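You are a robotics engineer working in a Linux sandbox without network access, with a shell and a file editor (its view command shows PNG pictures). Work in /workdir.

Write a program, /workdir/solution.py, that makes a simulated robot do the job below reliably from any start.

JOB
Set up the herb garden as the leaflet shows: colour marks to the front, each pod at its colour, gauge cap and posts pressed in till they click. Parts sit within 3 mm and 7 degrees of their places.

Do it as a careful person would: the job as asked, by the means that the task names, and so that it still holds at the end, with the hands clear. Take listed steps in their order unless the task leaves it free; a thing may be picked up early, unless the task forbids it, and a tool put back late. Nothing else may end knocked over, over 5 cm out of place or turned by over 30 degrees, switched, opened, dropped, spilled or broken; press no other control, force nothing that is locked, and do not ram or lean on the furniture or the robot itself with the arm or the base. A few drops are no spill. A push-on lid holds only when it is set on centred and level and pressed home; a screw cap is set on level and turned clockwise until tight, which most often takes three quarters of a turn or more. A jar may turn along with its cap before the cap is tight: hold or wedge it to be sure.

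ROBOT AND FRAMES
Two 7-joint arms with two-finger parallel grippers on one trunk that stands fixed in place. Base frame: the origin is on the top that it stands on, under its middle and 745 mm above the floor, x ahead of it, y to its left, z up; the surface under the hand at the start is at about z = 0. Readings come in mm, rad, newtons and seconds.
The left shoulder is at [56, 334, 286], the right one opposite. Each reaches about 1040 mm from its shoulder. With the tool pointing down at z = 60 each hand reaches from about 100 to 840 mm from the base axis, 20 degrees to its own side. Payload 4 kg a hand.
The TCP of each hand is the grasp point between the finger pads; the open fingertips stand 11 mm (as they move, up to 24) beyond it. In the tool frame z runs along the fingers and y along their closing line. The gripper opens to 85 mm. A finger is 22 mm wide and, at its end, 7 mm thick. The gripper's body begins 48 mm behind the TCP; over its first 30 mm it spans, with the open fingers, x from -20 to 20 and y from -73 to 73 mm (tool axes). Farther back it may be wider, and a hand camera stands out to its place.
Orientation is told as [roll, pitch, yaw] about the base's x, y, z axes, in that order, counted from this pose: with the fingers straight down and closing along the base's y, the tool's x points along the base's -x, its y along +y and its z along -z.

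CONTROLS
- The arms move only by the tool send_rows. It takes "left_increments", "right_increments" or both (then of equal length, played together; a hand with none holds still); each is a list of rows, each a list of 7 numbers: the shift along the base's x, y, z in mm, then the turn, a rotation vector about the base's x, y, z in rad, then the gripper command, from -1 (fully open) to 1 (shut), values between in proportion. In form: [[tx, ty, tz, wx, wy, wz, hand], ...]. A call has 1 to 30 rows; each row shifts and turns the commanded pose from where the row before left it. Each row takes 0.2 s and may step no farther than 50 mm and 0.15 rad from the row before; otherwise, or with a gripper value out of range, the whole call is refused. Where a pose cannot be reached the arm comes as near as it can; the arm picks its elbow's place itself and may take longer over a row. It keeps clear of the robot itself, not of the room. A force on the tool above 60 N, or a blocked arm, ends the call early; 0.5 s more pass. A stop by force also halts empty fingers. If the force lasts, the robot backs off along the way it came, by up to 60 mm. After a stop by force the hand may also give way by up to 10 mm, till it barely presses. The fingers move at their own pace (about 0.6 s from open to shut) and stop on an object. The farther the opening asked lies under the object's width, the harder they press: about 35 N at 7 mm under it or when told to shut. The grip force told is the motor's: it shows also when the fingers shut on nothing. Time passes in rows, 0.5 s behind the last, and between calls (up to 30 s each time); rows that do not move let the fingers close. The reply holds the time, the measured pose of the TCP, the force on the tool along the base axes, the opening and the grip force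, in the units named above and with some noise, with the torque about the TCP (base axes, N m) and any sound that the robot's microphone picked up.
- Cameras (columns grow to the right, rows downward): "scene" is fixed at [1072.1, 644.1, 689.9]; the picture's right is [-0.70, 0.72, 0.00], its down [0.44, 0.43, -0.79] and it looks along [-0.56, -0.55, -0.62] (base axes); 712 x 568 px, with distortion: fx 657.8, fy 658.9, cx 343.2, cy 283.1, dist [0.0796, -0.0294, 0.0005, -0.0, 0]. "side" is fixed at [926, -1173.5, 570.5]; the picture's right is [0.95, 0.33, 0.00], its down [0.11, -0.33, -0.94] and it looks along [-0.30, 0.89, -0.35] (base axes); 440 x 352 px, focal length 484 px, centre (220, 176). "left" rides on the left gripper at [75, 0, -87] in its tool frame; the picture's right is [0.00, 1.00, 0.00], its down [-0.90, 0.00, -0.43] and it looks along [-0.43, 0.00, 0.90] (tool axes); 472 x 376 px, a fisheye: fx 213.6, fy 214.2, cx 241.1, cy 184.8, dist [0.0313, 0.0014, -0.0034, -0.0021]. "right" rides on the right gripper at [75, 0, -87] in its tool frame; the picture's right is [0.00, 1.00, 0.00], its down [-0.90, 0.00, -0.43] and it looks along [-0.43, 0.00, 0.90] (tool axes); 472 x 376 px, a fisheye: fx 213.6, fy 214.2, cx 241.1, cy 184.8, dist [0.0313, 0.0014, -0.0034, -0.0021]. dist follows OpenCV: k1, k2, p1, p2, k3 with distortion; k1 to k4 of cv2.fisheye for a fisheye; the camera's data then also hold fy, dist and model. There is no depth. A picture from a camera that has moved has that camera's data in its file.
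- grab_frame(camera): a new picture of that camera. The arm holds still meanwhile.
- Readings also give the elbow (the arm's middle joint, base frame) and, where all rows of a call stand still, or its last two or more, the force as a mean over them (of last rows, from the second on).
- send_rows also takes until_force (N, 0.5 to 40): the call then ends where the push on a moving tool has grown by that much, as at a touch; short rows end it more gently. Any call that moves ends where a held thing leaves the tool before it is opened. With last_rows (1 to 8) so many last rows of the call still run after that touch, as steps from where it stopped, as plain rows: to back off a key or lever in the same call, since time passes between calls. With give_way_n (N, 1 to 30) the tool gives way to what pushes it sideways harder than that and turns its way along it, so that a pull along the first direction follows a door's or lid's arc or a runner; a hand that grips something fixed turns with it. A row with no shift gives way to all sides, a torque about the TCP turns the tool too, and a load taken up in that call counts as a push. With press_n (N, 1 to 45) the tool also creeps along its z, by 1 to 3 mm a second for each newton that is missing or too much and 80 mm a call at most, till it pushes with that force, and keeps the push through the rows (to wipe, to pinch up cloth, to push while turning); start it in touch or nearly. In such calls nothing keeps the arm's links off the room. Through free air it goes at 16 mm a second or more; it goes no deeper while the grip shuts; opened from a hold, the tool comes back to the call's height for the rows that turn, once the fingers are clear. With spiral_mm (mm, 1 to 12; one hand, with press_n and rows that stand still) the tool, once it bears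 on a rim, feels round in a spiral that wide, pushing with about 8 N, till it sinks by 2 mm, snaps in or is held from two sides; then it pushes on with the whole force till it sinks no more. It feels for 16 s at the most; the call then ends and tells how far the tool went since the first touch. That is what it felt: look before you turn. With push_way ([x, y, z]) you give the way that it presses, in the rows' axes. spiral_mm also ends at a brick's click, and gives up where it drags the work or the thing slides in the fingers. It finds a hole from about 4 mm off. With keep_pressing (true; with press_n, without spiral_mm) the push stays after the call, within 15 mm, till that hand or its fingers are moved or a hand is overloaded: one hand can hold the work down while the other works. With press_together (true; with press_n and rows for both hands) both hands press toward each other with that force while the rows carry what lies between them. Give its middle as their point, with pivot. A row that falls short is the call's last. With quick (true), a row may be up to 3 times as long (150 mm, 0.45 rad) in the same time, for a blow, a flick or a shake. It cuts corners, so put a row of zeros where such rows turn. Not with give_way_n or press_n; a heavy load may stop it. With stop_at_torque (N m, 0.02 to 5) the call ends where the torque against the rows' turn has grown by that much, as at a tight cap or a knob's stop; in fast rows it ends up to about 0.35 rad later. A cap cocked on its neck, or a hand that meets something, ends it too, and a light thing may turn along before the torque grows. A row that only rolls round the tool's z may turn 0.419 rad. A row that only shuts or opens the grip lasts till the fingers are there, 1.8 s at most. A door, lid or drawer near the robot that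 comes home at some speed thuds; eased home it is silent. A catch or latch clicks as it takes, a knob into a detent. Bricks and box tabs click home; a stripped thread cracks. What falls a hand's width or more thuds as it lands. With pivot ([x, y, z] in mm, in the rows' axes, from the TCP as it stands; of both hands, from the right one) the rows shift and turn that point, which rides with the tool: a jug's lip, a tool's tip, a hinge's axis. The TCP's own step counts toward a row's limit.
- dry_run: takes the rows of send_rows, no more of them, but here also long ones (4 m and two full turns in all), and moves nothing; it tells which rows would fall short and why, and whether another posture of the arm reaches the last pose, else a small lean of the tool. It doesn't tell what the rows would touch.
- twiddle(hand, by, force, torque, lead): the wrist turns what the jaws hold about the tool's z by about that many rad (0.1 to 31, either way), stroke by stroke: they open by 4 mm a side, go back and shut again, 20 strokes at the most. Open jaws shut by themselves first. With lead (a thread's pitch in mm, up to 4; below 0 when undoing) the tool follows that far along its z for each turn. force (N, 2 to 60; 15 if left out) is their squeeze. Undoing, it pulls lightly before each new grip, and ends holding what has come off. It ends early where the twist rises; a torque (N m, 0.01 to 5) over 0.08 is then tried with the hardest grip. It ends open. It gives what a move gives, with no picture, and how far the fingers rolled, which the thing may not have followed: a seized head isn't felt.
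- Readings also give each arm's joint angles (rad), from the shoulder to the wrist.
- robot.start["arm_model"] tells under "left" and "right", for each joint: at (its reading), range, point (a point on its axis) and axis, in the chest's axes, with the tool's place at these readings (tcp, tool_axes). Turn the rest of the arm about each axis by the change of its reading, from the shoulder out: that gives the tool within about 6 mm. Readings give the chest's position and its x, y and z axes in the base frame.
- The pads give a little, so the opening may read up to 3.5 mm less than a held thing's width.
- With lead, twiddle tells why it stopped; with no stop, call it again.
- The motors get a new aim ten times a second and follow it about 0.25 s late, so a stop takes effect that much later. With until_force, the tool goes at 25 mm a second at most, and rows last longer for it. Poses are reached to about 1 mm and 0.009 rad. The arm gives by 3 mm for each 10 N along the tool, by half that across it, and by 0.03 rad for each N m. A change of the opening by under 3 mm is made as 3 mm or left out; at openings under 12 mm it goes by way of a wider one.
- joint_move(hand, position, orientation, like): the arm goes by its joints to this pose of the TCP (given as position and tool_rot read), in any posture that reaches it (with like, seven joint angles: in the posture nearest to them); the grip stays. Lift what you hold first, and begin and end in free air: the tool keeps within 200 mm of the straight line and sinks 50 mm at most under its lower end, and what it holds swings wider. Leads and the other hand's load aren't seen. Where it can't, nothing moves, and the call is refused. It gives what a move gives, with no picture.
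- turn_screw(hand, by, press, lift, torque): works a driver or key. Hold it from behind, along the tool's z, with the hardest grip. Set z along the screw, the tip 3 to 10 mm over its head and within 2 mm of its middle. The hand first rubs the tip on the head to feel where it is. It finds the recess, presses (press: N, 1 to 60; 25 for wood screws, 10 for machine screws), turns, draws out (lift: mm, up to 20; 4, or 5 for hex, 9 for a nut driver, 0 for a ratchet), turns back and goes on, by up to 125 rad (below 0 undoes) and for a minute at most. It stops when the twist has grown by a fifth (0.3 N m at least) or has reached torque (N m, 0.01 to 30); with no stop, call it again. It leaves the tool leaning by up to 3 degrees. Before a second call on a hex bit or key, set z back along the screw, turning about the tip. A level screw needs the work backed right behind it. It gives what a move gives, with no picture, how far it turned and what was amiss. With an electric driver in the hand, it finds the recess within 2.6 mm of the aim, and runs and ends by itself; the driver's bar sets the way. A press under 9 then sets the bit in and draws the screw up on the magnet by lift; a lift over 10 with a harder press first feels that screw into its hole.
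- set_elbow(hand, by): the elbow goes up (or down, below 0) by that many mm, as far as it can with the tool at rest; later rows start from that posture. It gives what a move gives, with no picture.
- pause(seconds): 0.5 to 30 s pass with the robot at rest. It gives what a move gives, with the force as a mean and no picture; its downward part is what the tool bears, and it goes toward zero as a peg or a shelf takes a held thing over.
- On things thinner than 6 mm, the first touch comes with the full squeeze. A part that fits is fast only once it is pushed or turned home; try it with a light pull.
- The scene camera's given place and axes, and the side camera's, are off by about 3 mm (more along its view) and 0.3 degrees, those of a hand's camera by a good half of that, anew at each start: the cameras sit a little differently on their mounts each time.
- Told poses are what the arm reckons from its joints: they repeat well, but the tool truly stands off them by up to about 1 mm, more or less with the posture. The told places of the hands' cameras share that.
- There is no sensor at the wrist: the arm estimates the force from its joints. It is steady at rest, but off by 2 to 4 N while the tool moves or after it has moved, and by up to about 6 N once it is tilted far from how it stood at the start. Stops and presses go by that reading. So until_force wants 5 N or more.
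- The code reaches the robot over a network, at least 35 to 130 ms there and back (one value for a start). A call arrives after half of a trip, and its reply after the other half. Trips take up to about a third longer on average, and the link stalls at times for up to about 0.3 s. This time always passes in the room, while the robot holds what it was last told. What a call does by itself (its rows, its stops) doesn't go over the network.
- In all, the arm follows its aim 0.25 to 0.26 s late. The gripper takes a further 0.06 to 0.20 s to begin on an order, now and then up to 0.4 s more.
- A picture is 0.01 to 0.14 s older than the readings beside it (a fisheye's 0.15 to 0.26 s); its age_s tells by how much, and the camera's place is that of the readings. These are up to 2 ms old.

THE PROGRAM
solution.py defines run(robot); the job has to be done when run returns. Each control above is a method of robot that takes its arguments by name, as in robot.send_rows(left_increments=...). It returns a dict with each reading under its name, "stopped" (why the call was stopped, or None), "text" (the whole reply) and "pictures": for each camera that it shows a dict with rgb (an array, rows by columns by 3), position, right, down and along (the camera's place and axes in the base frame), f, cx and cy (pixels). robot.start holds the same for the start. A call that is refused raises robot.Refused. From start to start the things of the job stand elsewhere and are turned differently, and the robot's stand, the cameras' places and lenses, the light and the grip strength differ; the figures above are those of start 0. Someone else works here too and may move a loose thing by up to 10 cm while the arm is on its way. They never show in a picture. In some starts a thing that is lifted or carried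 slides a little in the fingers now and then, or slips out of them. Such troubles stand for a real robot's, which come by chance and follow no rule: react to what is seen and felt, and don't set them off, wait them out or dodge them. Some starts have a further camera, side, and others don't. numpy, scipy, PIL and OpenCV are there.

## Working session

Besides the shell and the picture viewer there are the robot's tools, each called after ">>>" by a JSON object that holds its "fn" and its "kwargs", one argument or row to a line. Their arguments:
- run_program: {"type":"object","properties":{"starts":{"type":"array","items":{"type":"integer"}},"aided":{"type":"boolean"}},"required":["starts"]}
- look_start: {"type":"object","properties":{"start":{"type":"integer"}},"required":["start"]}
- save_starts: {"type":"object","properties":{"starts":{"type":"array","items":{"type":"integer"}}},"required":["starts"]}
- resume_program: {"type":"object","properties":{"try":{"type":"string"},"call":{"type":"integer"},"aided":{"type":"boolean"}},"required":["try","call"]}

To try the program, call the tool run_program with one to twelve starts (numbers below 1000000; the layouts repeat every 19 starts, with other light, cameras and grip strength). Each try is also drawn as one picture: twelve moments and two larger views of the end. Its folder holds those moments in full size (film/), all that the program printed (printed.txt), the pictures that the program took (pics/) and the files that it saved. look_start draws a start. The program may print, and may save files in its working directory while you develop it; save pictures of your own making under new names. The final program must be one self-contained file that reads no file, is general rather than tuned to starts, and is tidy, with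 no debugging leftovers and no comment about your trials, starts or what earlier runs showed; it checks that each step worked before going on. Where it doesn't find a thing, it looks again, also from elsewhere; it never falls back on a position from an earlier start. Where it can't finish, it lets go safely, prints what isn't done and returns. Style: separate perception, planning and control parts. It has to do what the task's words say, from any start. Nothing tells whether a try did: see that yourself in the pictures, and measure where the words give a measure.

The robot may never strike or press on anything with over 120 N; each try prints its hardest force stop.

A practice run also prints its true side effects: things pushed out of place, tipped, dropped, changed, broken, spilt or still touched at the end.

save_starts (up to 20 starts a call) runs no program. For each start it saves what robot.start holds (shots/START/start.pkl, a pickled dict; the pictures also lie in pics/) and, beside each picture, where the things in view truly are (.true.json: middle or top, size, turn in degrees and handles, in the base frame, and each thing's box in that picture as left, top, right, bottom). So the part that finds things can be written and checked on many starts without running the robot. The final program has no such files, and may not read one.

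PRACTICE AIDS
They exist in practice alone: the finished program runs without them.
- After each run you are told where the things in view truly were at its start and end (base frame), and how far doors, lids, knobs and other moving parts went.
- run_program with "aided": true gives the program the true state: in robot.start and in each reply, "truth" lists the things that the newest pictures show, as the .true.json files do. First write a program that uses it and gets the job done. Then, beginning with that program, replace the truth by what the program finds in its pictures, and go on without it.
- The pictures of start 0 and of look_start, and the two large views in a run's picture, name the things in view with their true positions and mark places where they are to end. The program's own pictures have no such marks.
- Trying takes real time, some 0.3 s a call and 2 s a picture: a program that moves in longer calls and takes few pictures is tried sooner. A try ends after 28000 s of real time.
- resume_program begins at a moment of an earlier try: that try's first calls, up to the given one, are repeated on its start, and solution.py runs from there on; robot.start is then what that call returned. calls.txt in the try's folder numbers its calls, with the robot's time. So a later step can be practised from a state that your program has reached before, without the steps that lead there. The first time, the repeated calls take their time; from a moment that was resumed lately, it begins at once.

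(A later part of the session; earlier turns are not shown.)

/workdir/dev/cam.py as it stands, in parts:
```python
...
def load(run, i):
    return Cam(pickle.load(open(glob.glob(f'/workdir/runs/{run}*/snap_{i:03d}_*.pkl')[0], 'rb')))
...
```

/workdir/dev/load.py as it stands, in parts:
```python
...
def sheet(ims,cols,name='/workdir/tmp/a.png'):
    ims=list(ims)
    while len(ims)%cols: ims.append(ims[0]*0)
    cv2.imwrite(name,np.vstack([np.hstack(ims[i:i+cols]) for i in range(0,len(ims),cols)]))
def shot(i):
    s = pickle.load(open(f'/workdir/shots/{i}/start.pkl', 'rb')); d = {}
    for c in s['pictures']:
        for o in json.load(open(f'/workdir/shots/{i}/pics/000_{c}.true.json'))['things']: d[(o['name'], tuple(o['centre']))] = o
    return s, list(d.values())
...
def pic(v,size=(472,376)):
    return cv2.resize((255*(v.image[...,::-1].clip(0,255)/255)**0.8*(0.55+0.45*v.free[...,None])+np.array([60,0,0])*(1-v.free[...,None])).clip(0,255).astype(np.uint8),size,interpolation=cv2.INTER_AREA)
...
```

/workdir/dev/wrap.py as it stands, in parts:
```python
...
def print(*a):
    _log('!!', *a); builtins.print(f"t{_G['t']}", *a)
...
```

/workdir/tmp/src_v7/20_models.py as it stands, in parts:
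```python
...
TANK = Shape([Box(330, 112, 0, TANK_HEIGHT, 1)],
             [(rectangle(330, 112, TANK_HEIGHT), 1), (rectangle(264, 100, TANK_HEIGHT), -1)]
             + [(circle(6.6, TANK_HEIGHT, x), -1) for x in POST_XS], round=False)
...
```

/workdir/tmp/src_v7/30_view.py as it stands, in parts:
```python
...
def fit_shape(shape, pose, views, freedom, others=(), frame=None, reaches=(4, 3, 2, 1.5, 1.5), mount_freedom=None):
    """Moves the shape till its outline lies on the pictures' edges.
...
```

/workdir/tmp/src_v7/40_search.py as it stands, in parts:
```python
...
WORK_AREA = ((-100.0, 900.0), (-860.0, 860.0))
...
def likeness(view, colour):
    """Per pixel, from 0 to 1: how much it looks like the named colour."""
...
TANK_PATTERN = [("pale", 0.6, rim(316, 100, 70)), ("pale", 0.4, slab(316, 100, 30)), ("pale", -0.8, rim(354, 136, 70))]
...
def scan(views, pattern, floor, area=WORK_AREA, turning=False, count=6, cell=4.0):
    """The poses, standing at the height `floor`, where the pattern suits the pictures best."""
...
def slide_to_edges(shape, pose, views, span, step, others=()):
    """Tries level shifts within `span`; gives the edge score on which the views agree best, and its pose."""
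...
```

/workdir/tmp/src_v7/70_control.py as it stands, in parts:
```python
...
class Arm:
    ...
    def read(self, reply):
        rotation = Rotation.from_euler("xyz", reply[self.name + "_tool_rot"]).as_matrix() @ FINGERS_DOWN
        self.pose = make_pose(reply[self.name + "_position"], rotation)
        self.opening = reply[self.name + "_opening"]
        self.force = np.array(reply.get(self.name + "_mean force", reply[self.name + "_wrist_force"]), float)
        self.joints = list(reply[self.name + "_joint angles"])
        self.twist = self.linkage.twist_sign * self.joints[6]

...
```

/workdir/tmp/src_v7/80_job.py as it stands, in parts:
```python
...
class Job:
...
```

```bash
cd /workdir && cat > dev/t27.py <<'EOF'
exec(open('dev/load.py').read())
class R:
    Refused=Exception
    def __init__(s,st): s.start=st
ims=[]
for i in map(int,sys.argv[1:]):
    s,things=shot(i); s['pictures'].pop('side',None)
    job=Job(R(s)); vs=job.cameras.first_views
    print([ (n,v.wood) for n,v in zip(s['pictures'],vs)])
    for colour, pose in scan(vs, TANK_PATTERN, 0, WORK_AREA, turning=True, count=8):
        pose = slide_to_edges(TANK, pose, vs, 12, 3)[1]
        fit = fit_shape(TANK, pose, vs, (6, 6, 0.5, 0.002, 0.002, 0.04), reaches=(8, 5, 3, 2, 1.5))
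        print(i,round(colour,2),round(fit.support,2),fit.count,fit.pose[:2,3].round())
    ims+=[pic(v) for v in vs]+[cv2.resize((255*np.dstack([likeness(v,'pale')]*3)).astype(np.uint8),(472,376)) for v in vs]
sheet(ims,3)
EOF
python dev/t27.py 29 1
```

```text
[('scene', array([ 4.65,  0.29, -0.39], dtype=float32)), ('right', array([ 4.68,  0.3 , -0.37], dtype=float32)), ('left', array([ 4.3 ,  0.3 , -0.41], dtype=float32))]
29 0.68 0.3 1227 [531.  31.]
29 0.56 0.16 346 [ 14. 313.]
29 0.5 0.43 213 [ -65. -246.]
29 0.5 0.44 229 [ -67. -280.]
29 0.44 0.31 314 [  38. -133.]
29 0.43 0.42 305 [  20. -270.]
29 0.43 0.31 423 [  74. -127.]
29 0.42 0.41 546 [ 162. -253.]
[('scene', array([ 4.8 ,  0.22, -0.35], dtype=float32)), ('right', array([ 4.75,  0.28, -0.39], dtype=float32)), ('left', array([ 4.77,  0.24, -0.38], dtype=float32))]
1 0.83 0.62 1144 [461. -50.]
1 0.62 0.54 1130 [447. -81.]
1 0.59 0.31 516 [109. 102.]
1 0.56 0.3 337 [52. 88.]
1 0.56 0.32 235 [  15. -352.]
1 0.56 0.28 224 [ -27. -398.]
1 0.56 0.19 333 [ 39. 336.]
1 0.55 0.27 243 [  32. -325.]
```

View /workdir/tmp/a.png

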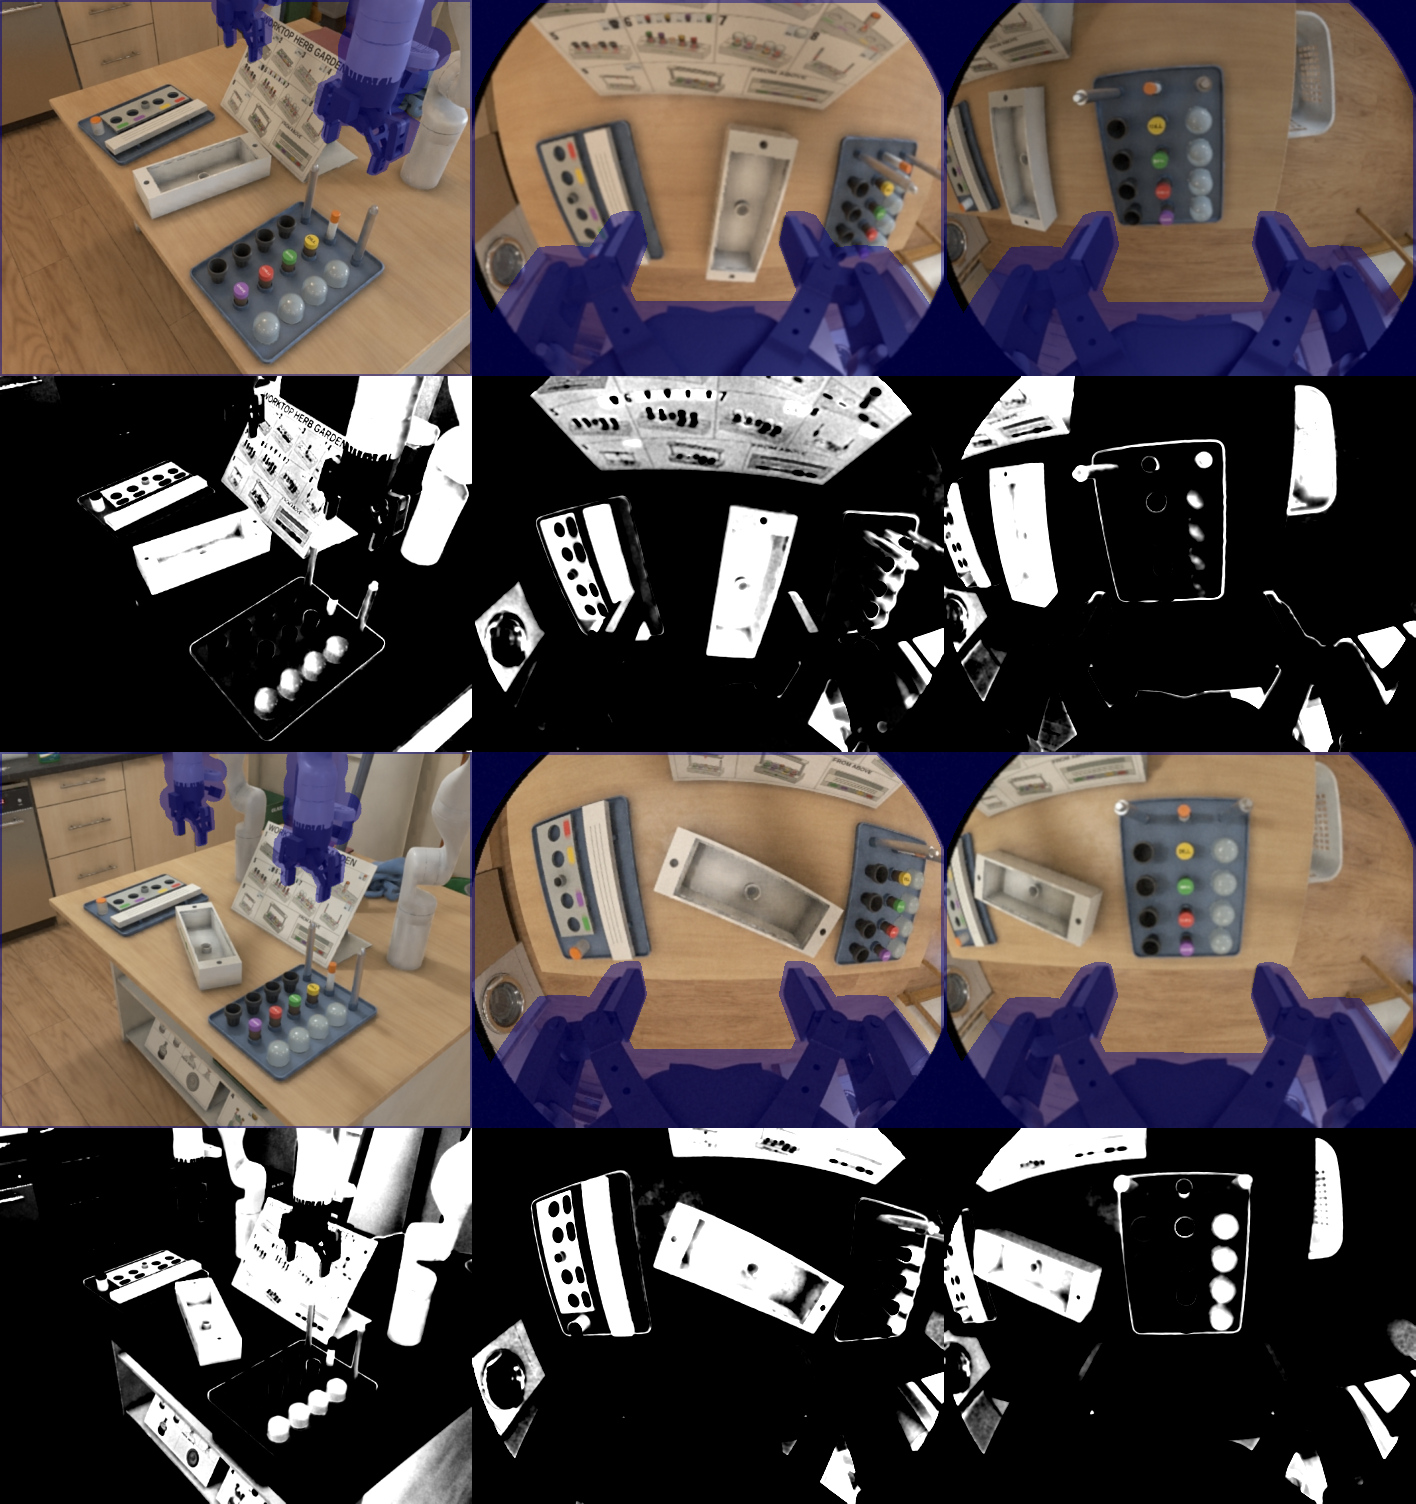

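```bash
cd /workdir && sed -n 1,163p src/20_models.py
```

```text
# ---------------------------------------------------------------------------
# Models: the parts
# ---------------------------------------------------------------------------

@dataclass
class Shape:
    """Convex solids, and closed lines that show on their top faces, each with its inside's tone."""
    solids: list
    lines: list = field(default_factory=list)
    width: float = 0.0          # across the jaws
    grip_height: float = 0.0    # the fingertips reach down to here
    squeeze: float = 3.0        # the jaws are asked for this much under the width
    round: bool = True
    softness: float = 0.0       # its outline is blurred over about this much
    lying: float = np.pi / 2    # its lean when it lies on its side

    def __post_init__(self):
        self.vertices = np.vstack([solid.vertices for solid in self.solids])
        self.height = self.vertices[:, 2].max()
        self.middle = UP * self.height / 2
        self.radius = np.linalg.norm(self.vertices - self.middle, axis=1).max()

    def distance(self, points):
        return np.min([solid.distance(points) for solid in self.solids], axis=0)

    def floor(self, pose):
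        """The height of its lowest point."""
        return transform(pose, self.vertices)[:, 2].min()

    def resting(self, lean):
        """Its pose when it is tipped toward +x by `lean` and rests on z = 0, with its middle over the origin."""
        pose = turned([0, lean, 0])
        return shifted(pose, [-transform(pose, self.middle)[0], 0, -self.floor(pose)])

    def nearest_rest(self, pose, floor):
        """For a round shape: the lean (standing, lying or upside down) and the level place nearest to the pose."""
        lean = min((0.0, self.lying, np.pi), key=lambda lean: abs(lean - lean_of(pose)))
        heading = heading_of(pose[:3, 1]) - np.pi / 2 if lean != self.lying else heading_of(pose[:3, 2])
        return lean, level_pose(*transform(pose, self.middle)[:2], floor, heading)


def mark_line(x):
    corners = [circle(5, DECK_THICKNESS, x + 13.5 * a, MARK_Y + 3 * b, 16) for a, b in lattice((-1, 1), (-1, 1))]
    corners = np.vstack(corners)
    return corners[cv2.convexHull(corners[:, :2].astype(np.float32), returnPoints=False)[:, 0]]


TANK_HEIGHT = 70.0
TANK_FLOOR = 4.0
LEDGE_HEIGHT = 62.0
POST_XS = (-148.5, 148.5)
DECK_THICKNESS = 8.0
HOLE_XS = (-104.0, -47.0, 47.0, 104.0)
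MARK_Y = -37.0
TRAY_FLOOR = 4.0
RAISED = 30.0           # a part whose lowest point is above this rests on the garden

TANK = Shape([Box(330, 112, 0, TANK_HEIGHT, 1)],
             [(rectangle(330, 112, TANK_HEIGHT), 1), (rectangle(264, 100, TANK_HEIGHT), -1)]
             + [(circle(6.6, TANK_HEIGHT, x), -1) for x in POST_XS], round=False)
DECK = Shape([Box(263, 99, 0, DECK_THICKNESS, None), Lathe((DECK_THICKNESS, 13), (24, 13), tone=None)],
             [(rectangle(263, 99, DECK_THICKNESS), 0)]
             + [(circle(18.25, DECK_THICKNESS, x), 0) for x in HOLE_XS] + [(mark_line(x), -1) for x in HOLE_XS],
             width=26, grip_height=10, squeeze=8, round=False)
GARDEN = Shape(TANK.solids, [line for line in TANK.lines if line is not TANK.lines[1]]
               + [(loop + UP * LEDGE_HEIGHT, tone) for loop, tone in DECK.lines], round=False)
FLOAT = Shape([Lathe((0, 8), (1, 9), (70, 9), tone=1), Lathe((70, 9), (94, 9))], [(circle(9, 94), 0)],
              width=18, grip_height=83)
CAP = Shape([Lathe((0, 16.3), (41, 16.2)), Lathe((41, 15.8), (44, 15.7), (44.7, 15))], width=32, grip_height=24, squeeze=8)
BASKET = Shape([Lathe((0, 14), (32, 18.4), tone=-1), Lathe((32, 21.6), (41.5, 21.6), (45, 20.2), tone=-1)],
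               [(circle(17.7, 45), -1)], width=43, grip_height=34, lying=1.34)
POD = Shape([Lathe((0, 10.6), (40, 14.6)), Lathe((40, 14.3), (54, 14.3))], [(circle(14.3, 54), 0)],
            width=28.6, grip_height=44.5, lying=1.47)
DOME = Shape([Lathe((0, 23.6), (28, 22.7), (34, 22), (39, 16.3), (42.5, 9.5), (44, 0.5))],
             width=49, grip_height=12, squeeze=4, softness=1.6, lying=1.6)
DOME_SHELL = Shape([Lathe((0, 24.2), (28, 24), (32, 22.8), (36, 20), (39, 16.6), (41.5, 12.2), (43, 7.9), (44, 0.5))])
POST = Shape([Lathe((0, 5.5), (1, 6), (20, 6), tone=-1), Lathe((20, 9), (164, 9)), Lathe((164, 6), (172, 6), (176, 4))],
             width=18, grip_height=134, squeeze=8)
LAMP = Shape([Box(324, 48, 0, 20, 1)], [(rectangle(324, 48, 20), 1)], width=48, grip_height=3, squeeze=8, round=False)
LEAFLET_LEAN = 0.48
LEAFLET = Shape([Box(430, 304, -3, 0, 1)], round=False)


class Body:
    """A thing in the room. It rides with its parent, which is another body or a hand."""

    def __init__(self, name, shape, pose):
        self.name, self.shape = name, shape
        self.parent, self.local = None, pose

    @property
    def pose(self):
        return self.local if self.parent is None else self.parent.pose @ self.local

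    @pose.setter
    def pose(self, pose):
        self.local = squared(pose if self.parent is None else inverse(self.parent.pose) @ pose)

    @property
    def middle(self):
        return transform(self.pose, self.shape.middle)

    @property
    def fallen(self):
        return self.shape.round and lean_of(self.pose) > 0.7

    def attach(self, parent):
        pose, self.parent = self.pose, parent
        self.pose = pose

    def distance(self, points):
        return self.shape.distance(transform(inverse(self.pose), points))

    def hides(self, points, eye):
        """Which of the points lie behind this body."""
        span = np.linalg.norm(eye - points, axis=1)
        sight, offset = unit(eye - points), self.middle - points
        nearest = (offset * sight).sum(1)
        hidden = np.linalg.norm(offset - sight * nearest[:, None], axis=1) < self.shape.radius + 2
        if hidden.any():
            steps = nearest[hidden, None] + self.shape.radius * np.linspace(-1, 1, 28)
            rays = points[hidden, None] + sight[hidden, None] * np.clip(steps, 4, span[hidden, None])[..., None]
            hidden[hidden] = self.distance(rays).min(1) < 1.0
        return hidden


# ---------------------------------------------------------------------------
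# Models: the hand, in its tool frame
# ---------------------------------------------------------------------------

FULL_OPENING = 85.0
PAD_HALF_WIDTH = 11.0
WRIST_LENGTH = 310.0
UPPER_ARM, FOREARM, LINK_RADIUS = 421.0, 314.0, 48.0


def tip_depth(opening):
    """How far the fingertips stand beyond the TCP."""
    return np.sqrt(57.0 ** 2 - (opening / 2 - 5.5) ** 2) - 32.7


def hand_blocks(opening):
    """The corners of the convex pieces of the hand that its own camera sees."""
    gap, tip = opening / 2, tip_depth(opening)
    pieces = [np.vstack([lattice((-11, 11), (gap, gap + 7.5), (tip,)),
                         lattice((-11, 11), (gap, gap + 14.5), (tip - 5, tip - 40))]),
              np.vstack([lattice((-15, 15), (gap + 2, gap + 22), (tip - 37,)),
                         lattice((-20, 20), (gap, gap + 33), (tip - 46,)), lattice((-20, 20), (6, 74), (-85,))])]
    return pieces + [piece * [1, -1, 1] for piece in pieces] + [lattice((-20, 20), (-30, 30), (-54, -90))]


def hand_balls(opening):
    """The hand and the wrist as balls: rows of x, y, z and radius."""
    gap, tip = opening / 2, tip_depth(opening)
    side = np.vstack([lattice((-11, 0, 11), (gap, gap + 7.5), (tip, tip - 12, tip - 26), (0,)),
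                      lattice((-11, 0, 11), (gap + 14,), (tip - 5, tip - 18, tip - 32), (0,)),
                      [[0, gap + 17, tip - 52, 15], [0, gap / 2 + 36, tip / 2 - 66, 15], [0, 53, -80, 15],
                       [0, gap / 2 + 12, -60, 20], [0, 18, -72, 24], [60, 28, -158, 24]]])
    middle = [[0, 0, -115, 41], [-42, 0, -103, 26], [82, 0, -101, 23], [55, 0, -117, 12], [60, 0, -158, 24]]
    wrist = [[0, 0, z, 46] for z in np.linspace(-160, -WRIST_LENGTH - 20, 5)]
    return np.vstack([side, side * [1, -1, 1, 1], middle, wrist])
```

```bash
cd /workdir && cat src/60_plan.py
```

```text
# ---------------------------------------------------------------------------
# Planning: reach, clearance and routes
# ---------------------------------------------------------------------------

MAX_STRETCH = 718.0     # from the shoulder to the wrist
MIN_STRETCH = 290.0
MIN_RANGE = 170.0       # the same, measured level
MAX_TWIST = 2.5         # of the hand, counted from where its camera is on the side away from the shoulder
MAX_TILT = 1.1          # of the fingers from straight down
MAX_BEND = 1.98         # of the hand against the forearm
FAR = 40.0              # gaps wider than this are all alike
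ROUTE_GAP = 20.0


def tool_rotation(heading, pitch=0.0):
    """Fingers down, turned about the vertical; a pitch above 0 points them toward the camera's side."""
    return turn(UP * heading) @ turn([0, pitch, 0]) @ FINGERS_DOWN


class Linkage:
    """The build of one arm, as far as planning needs it. Its methods take one pose or a stack of them."""

    def __init__(self, start, name):
        model = start["arm_model"][name]
        chest = make_pose(start["chest position"], np.array(start["chest axes"], float).T)
        self.shoulder = transform(chest, model["point"][1])
        self.twist_sign = -np.sign(np.dot(model["axis"][6], model["tool_axes"][2]))

    def span(self, poses):
        return poses[..., :3, 3] - WRIST_LENGTH * poses[..., :3, 2] - self.shoulder

    def stretch(self, poses):
        return np.linalg.norm(self.span(poses), axis=-1)

    def range(self, poses):
        return np.linalg.norm(self.span(poses)[..., :2], axis=-1)

    def elbow(self, poses, raised=1.0):
        """The elbow's place, counted from the shoulder, when it is raised by that share of what it can be."""
        ahead, stretch = unit(self.span(poses)), np.minimum(self.stretch(poses), MAX_STRETCH)[..., None]
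        along = (UPPER_ARM ** 2 - FOREARM ** 2 + stretch ** 2) / (2 * stretch)
        rise = raised * np.sqrt(np.maximum(UPPER_ARM ** 2 - along ** 2, 0))
        return along * ahead + rise * unit(UP - ahead * ahead[..., 2:])

    def bend(self, poses):
        forearm = unit(self.span(poses) - self.elbow(poses))
        return np.arccos(np.clip((forearm * poses[..., :3, 2]).sum(-1), -1, 1))

    def reaches(self, poses):
        stretch = self.stretch(poses)
        return (stretch < MAX_STRETCH) & (stretch > MIN_STRETCH) & (self.range(poses) > MIN_RANGE) & (self.bend(poses) < MAX_BEND)

    def bearing(self, poses):
        span = self.span(poses)
        return np.arctan2(span[..., 1], span[..., 0])

    def twist(self, poses, near=0.0):
        heading = np.arctan2(-poses[..., 0, 1], poses[..., 1, 1])
        return near + wrap(heading - self.bearing(poses) - np.pi - near)

    def heading(self, poses, near=0.0):
        """The tool's turn about the vertical, on the branch that the last joint can follow."""
        return self.bearing(poses) + np.pi + self.twist(poses, near)

    def links(self, poses):
        """Points along the upper arm and the forearm."""
        span, elbow = self.span(poses), self.elbow(poses, 0.85)
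        points = [elbow * share for share in np.linspace(0.2, 1, 9)]
        points += [elbow + (span - elbow) * share for share in np.linspace(0.2, 1, 5)]
        return self.shoulder + np.stack(points, -2)

    def line(self, first, last, shares, near=0.0):
        """Poses on the straight way between two poses; `near` is about the twist at the first."""
        headings = self.heading(first, near), self.heading(last)
        leans = [turn(-UP * heading) @ pose[:3, :3] for heading, pose in zip(headings, (first, last))]
        shares = np.asarray(shares, float)[:, None]
        poses = np.tile(np.eye(4), (len(shares), 1, 1))
        poses[:, :3, :3] = (turn(UP * (headings[0] + (headings[1] - headings[0]) * shares))
                            @ turn(turn_between(*leans) * shares) @ leans[0])
        poses[:, :3, 3] = first[:3, 3] + (last - first)[:3, 3] * shares
        return poses

    def steps(self, first, last, shift, angle, near=0.0):
        """How many steps of the given size the way takes."""
        poses = self.line(first, last, (0, 0.1), near)
        return 10 * max(np.linalg.norm((poses[1] - poses[0])[:3, 3]) / shift, np.linalg.norm(turn_between(*poses)) / angle)


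def ball_centres(poses, balls):
    return balls[:, :3] @ np.swapaxes(poses[..., :3, :3], -1, -2) + poses[..., None, :3, 3]


def gaps_to(centres, radii, bodies):
    """For each set of balls, the narrowest gap to the table and to each of the bodies (last axis)."""
    radii = np.broadcast_to(radii, centres.shape[:-1])
    gaps = [(centres[..., 2] - radii - TRAY_FLOOR).min(-1)]
    for body in bodies:
        near = np.linalg.norm(centres - body.middle, axis=-1) < body.shape.radius + radii + FAR
        gap = np.full(near.shape, FAR)
        gap[near] = body.distance(centres[near]) - radii[near]
        gaps.append(gap.min(-1))
    return np.minimum(np.stack(gaps, -1), FAR)


def hand_gaps(poses, balls, bodies):
    return gaps_to(ball_centres(poses, balls), balls[:, 3], bodies)


def link_gap(linkage, poses, bodies):
    tall = [body for body in bodies if body.middle[2] > 80]
    return gaps_to(linkage.links(poses), LINK_RADIUS, tall).min(-1)


def with_load(balls, shape, local):
    """The hand's balls together with points all over the box round a held shape."""
    extents = zip(shape.vertices.min(0), shape.vertices.max(0))
    points = lattice(*(np.linspace(low, high, int((high - low) / 26) + 2) for low, high in extents))
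    return np.vstack([balls, np.c_[transform(local, points), np.zeros(len(points))]])


def plan_route(linkage, start, goal, balls, bodies, near=0.0):
    """The shortest clear way: straight, or up, across (if need be, round) and down. None if there is none."""
    def clear(first, last, margin):
        count = int(linkage.steps(first, last, 18, 0.15, near if first is not bend else 0.0)) + 2
        poses = linkage.line(first, last, np.linspace(0, 1, count), near if first is not bend else 0.0)
        return (linkage.reaches(poses[1:]).all() and hand_gaps(poses, balls, bodies).min() >= margin
                and link_gap(linkage, poses[1:], bodies).min() > 0)

    def raised(pose):
        poses = np.array([shifted(pose, UP * rise) for rise in np.arange(0, 330, 22)])
        return poses[(hand_gaps(poses, balls, bodies).min(-1) >= ROUTE_GAP) & (linkage.stretch(poses) < MAX_STRETCH + 8)]

    bend = None
    if clear(start, goal, max(min(ROUTE_GAP, hand_gaps(np.array([start, goal]), balls, bodies).min() - 1), 8)):
        return [goal]
    sideways = unit(np.cross(UP, (goal - start)[:3, 3]))
    options = [(first, last, aside) for first in raised(start) for last in raised(goal)
               for aside in (0, -90, 90, -180, 180)]
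    options.sort(key=lambda o: o[0][2, 3] + o[1][2, 3] + 0.5 * abs(o[0][2, 3] - o[1][2, 3]) + 2 * abs(o[2]))
    for first, last, aside in options[:400]:
        bend = shifted(linkage.line(first, last, [0.5], near)[0], sideways * aside) if aside else None
        corners = [first, last] if bend is None else [first, bend, last]
        if all(clear(a, b, ROUTE_GAP - 2) for a, b in zip(corners, corners[1:])):
            return corners + [goal]
    return None


def plan_vantages(linkage, current, eye_in_tool, target, height, bodies, twist=None):
    """Clear poses of an open hand whose camera has the target well in view from `height`, the best first."""
    bearing = heading_of(target - linkage.shoulder)
    inward = -np.array([np.cos(bearing), np.sin(bearing), 0])
    wanted = np.clip(linkage.twist(current), -1.0, 1.0) if twist is None else twist
    poses, costs = [], []
    for change, back, rise, pitch in lattice((0, -0.4, 0.4, -0.9, 0.9), np.arange(-120, 200, 30), (0, 40, 90), (0, 0.3)):
        rotation = tool_rotation(bearing + np.pi + wanted + change, pitch)
        sight = rotation @ [-0.17, 0, 1]
        poses.append(make_pose(target + sight * (height + rise) / sight[2] + inward * back - rotation @ eye_in_tool, rotation))
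        costs.append(abs(back) + rise + 80 * abs(change) + 150 * pitch)
    poses = np.array(poses)
    usable = (linkage.stretch(poses) < MAX_STRETCH - 10) & (linkage.range(poses) > MIN_RANGE + 110)
    usable &= np.abs(linkage.twist(poses)) < MAX_TWIST
    usable[usable] = hand_gaps(poses[usable], hand_balls(FULL_OPENING), bodies).min(-1) > ROUTE_GAP + 5
    usable[usable] = link_gap(linkage, poses[usable], bodies) > 5
    return list(poses[usable][np.argsort(np.array(costs)[usable])])


def plan_overlooks(linkage, grasp, eye_in_tool, part, bodies):
    """Poses, turned like the grasp, from which the camera looks down on the part from close by."""
    aside = (transform(grasp, eye_in_tool) - part.middle) * [1, 1, 0]
    poses = np.array([shifted(grasp, UP * rise - aside * share) for rise in (70, 100, 130, 170, 210, 250)
                      for share in (0.9, 0.5, 0.0)])
    usable = linkage.reaches(poses) & (hand_gaps(poses, hand_balls(FULL_OPENING), bodies).min(-1) > ROUTE_GAP)
    return list(poses[usable])


def plan_parking(linkage, current, busy, bodies):
    """A pose for an idle hand that keeps well away from the points `busy`; None if it is so already."""
    def distance(pose):
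        own = np.vstack([ball_centres(pose, hand_balls(FULL_OPENING))[::3], linkage.links(pose)[6:]])
        return np.linalg.norm(own[:, None] - busy, axis=2).min()

    if distance(current) > 170:
        return None
    outward = np.sign(linkage.shoulder[1])
    poses = [make_pose(linkage.shoulder + [380 * np.cos(bearing), 380 * np.sin(bearing), 80], tool_rotation(bearing + np.pi))
             for bearing in outward * np.arange(0.2, 1.5, 0.2)]
    poses = [pose for pose in poses if hand_gaps(pose, hand_balls(FULL_OPENING), bodies).min() > ROUTE_GAP]
    return max(poses, key=lambda pose: min(distance(pose), 260))


# ---------------------------------------------------------------------------
# Planning: grasps
# ---------------------------------------------------------------------------

SPINS = np.arange(24) * np.pi / 12
PITCHES = (0.0, 0.2, -0.2, 0.4, -0.4, 0.6, -0.6)
SIDE_PITCHES = [sign * pitch for pitch in (0.6, 0.8, 1.0, 1.55, 2.15, 2.35, 2.55) for sign in (1, -1)]
APPROACH_ROOM = 14.0    # the jaws come to a part this much wider than it is
RELEASE_ROOM = 9.0


def grip_frame(shape, spin, pitch):
    """The tool's pose in the frame of the part that it holds."""
    rotation = tool_rotation(spin, pitch)
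    bite = min((shape.height - shape.grip_height) / 2, 16.0)
    height = shape.grip_height + bite * np.cos(pitch) + PAD_HALF_WIDTH * abs(np.sin(pitch))
    return make_pose(UP * height - rotation[:, 2] * (tip_depth(shape.width) - bite), rotation)


def side_grip_frame(shape, spin, pitch):
    """The same for a fallen part: the fingers come from its side and stop short of what it rests on."""
    rotation = tool_rotation(spin, pitch)
    bite = min((shape.width / 2 - 3 - PAD_HALF_WIDTH * abs(np.cos(pitch))) / abs(np.sin(pitch)), 6.0)
    return make_pose(UP * (shape.height - 16) - rotation[:, 2] * (tip_depth(shape.width) - bite), rotation)


def grip_depth(tool, part):
    """How far the fingertips reach down past the part's highest point."""
    tips = lattice((-PAD_HALF_WIDTH, PAD_HALF_WIDTH), (0,), (tip_depth(part.shape.width),))
    return transform(part.pose, part.shape.vertices)[:, 2].max() - transform(tool, tips)[:, 2].min()


def between_jaws(shape, seen, planned):
    """A part's pose in the tool frame once the pads have centred it and squared it to themselves."""
    if not shape.round:
        return make_pose([seen[0, 3], planned[1, 3], seen[2, 3]], seen[:3, :3])
    axis = unit(seen[:3, 2] * [1, 0, 1])
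    return make_pose(seen[:3, 3] * [1, 0, 1], turn(np.cross(seen[:3, 2], axis)) @ seen[:3, :3])


def work_costs(linkage, poses, lift, opening, bodies):
    """How awkward it is to work at each pose and to rise from it by `lift`; infinite where it cannot be done."""
    lifted = level_pose(0, 0, lift) @ poses
    stretch, twist = np.maximum(linkage.stretch(poses), linkage.stretch(lifted)), np.abs(linkage.twist(poses))
    tilt, jaws_level = np.arccos(np.clip(-poses[:, 2, 2], -1, 1)), np.abs(poses[:, 2, 1]) < 0.2
    usable = linkage.reaches(poses) & linkage.reaches(lifted) & (twist < MAX_TWIST) & (tilt < MAX_TILT) & jaws_level
    gaps = hand_gaps(poses[usable], hand_balls(opening), bodies)
    gaps[:, 0] += TRAY_FLOOR
    arm_gap = link_gap(linkage, poses[usable], bodies)
    costs = np.full(len(poses), np.inf)
    costs[usable] = np.where((gaps.min(1) > 0.5) & (arm_gap > 0),
                             4 * np.exp(-gaps / 5).sum(1) + 2 * np.exp(-arm_gap / 10), np.inf)
    return (costs + 1.5 * ramp(stretch, 670, MAX_STRETCH) + ramp(twist, 1.6, MAX_TWIST)
            + 2 * ramp(linkage.range(poses), MIN_RANGE + 110, MIN_RANGE) + 1.5 * tilt + 3 * ramp(tilt, 0.7, MAX_TILT))


def like_poses(shape, pose):
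    """The poses in which the shape looks as it does in this one."""
    turns = SPINS if shape.round else SPINS[::12] if shape is LAMP else SPINS[:1]
    return np.array([pose @ level_pose(0, 0, 0, angle) for angle in turns])


def plan_setting(linkage, current, shape, grip, goal, entry, drop, bodies):
    """The best way round for a part held with this grip to come to its goal, or to `drop` above it; None if there is none."""
    goals = like_poses(shape, goal)
    for rise in (0, drop):
        tools = level_pose(0, 0, rise) @ goals @ grip
        costs = work_costs(linkage, tools, entry + 40, shape.width + RELEASE_ROOM, bodies)
        costs += 0.15 * np.abs(linkage.twist(tools) - linkage.twist(current))
        if np.isfinite(costs.min()):
            return goals[np.argmin(costs)]
    return None


def plan_presses(linkage, current, top, bodies):
    """Poses in which the shut fingertips bear on the point `top`, the best first."""
    poses, costs = [], []
    for change, pitch in product((0, 0.5, -0.5, 1.0, -1.0, 1.6, -1.6), PITCHES):
        rotation = tool_rotation(linkage.heading(current) + change, pitch)
        lowest = -np.sign(np.round(rotation[2, 0], 3)) * (PAD_HALF_WIDTH - 2)
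        poses.append(make_pose(top - rotation @ [lowest, 0, tip_depth(0)], rotation))
        costs.append(0.3 * abs(change) + 15 * abs(pitch))
    costs = costs + work_costs(linkage, np.array(poses), 25, 0, bodies)
    return [poses[index] for index in np.argsort(costs) if np.isfinite(costs[index])]


@dataclass
class Transfer:
    """One way to move a part: the hand, the tool's pose in the part's frame, and the part's pose at the end."""
    part: Body
    hand: str
    grip: np.ndarray
    goal: np.ndarray
    cost: float

    @property
    def awkward(self):
        """Whether it had better be stood up first; a post is too slender for that."""
        return self.part.fallen and self.part.shape is not POST and self.cost > 8.5


def plan_transfers(linkages, part, goal, entry, bodies):
    """Ways to take the part and to set it down at the goal, the best first."""
    shape, goals, transfers = part.shape, like_poses(part.shape, goal), []
    spins = SPINS[::12] if shape is LAMP else SPINS
    frame, pitches = (side_grip_frame, SIDE_PITCHES) if part.fallen else (grip_frame, PITCHES)
    for (hand, linkage), pitch in product(linkages.items(), pitches):
        grips = np.array([frame(shape, spin, pitch) for spin in spins])
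        picks, places = part.pose @ grips, goals[None] @ grips[:, None]
        pick_costs = work_costs(linkage, picks, 75, min(shape.width + APPROACH_ROOM, FULL_OPENING), bodies)
        if not np.isfinite(pick_costs).any():
            continue
        if shape.round:
            costs = work_costs(linkage, places[0], entry + 40, shape.width + RELEASE_ROOM, bodies)
            place_costs = np.array([np.roll(costs, -index) for index in range(len(spins))])
        else:
            place_costs = work_costs(linkage, places.reshape(-1, 4, 4), entry + 40, shape.width + RELEASE_ROOM,
                                     bodies).reshape(len(spins), -1)
        costs = pick_costs[:, None] + place_costs + abs(pitch) * (not part.fallen)
        costs += 0.15 * np.abs(linkage.twist(places) - linkage.twist(picks)[:, None])
        if shape is DECK:
            costs += np.cos(spins)[:, None] ** 2
        transfers += [Transfer(part, hand, grips[i], goals[j], costs[i, j]) for i, j in enumerate(costs.argmin(1))
                      if np.isfinite(costs[i, j])]
    return sorted(transfers, key=lambda transfer: transfer.cost)


def plan_stopovers(linkages, part, places, bodies):
    """Ways to stand a fallen part up at one of the places or, failing that, to lay it so that it can be stood up."""
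    shape = part.shape
    raising = np.array([side_grip_frame(shape, spin, pitch) for spin in (0, np.pi) for pitch in (0.8, -0.8)])

    def handy(pose):
        return (min(body.distance(transform(pose, shape.vertices)).min() for body in bodies) > 10
                and min(work_costs(linkage, pose @ raising, 75, shape.width + APPROACH_ROOM, bodies).min()
                        for linkage in linkages.values()) < 7)

    lying = (place @ turned(UP * heading) @ shape.resting(shape.lying) for place in places for heading in SPINS[::3])
    for goals in ([] if shape is POST else places, filter(handy, lying)):
        transfers = [transfer for goal in goals for transfer in plan_transfers(linkages, part, goal, 0, bodies)[:3]]
        if transfers:
            return transfers
    return []


def plan_withdrawal(linkage, current, least, balls, bodies):
    """How far a hand has to rise, by `least` or more, to be clear of everything."""
    rises = least + np.arange(0, 200, 8.0)
    poses = np.array([shifted(current, UP * rise) for rise in rises])
    enough = (hand_gaps(poses, balls, bodies).min(-1) > 12) | (linkage.stretch(poses) > MAX_STRETCH)
    return rises[np.argmax(enough)]
```

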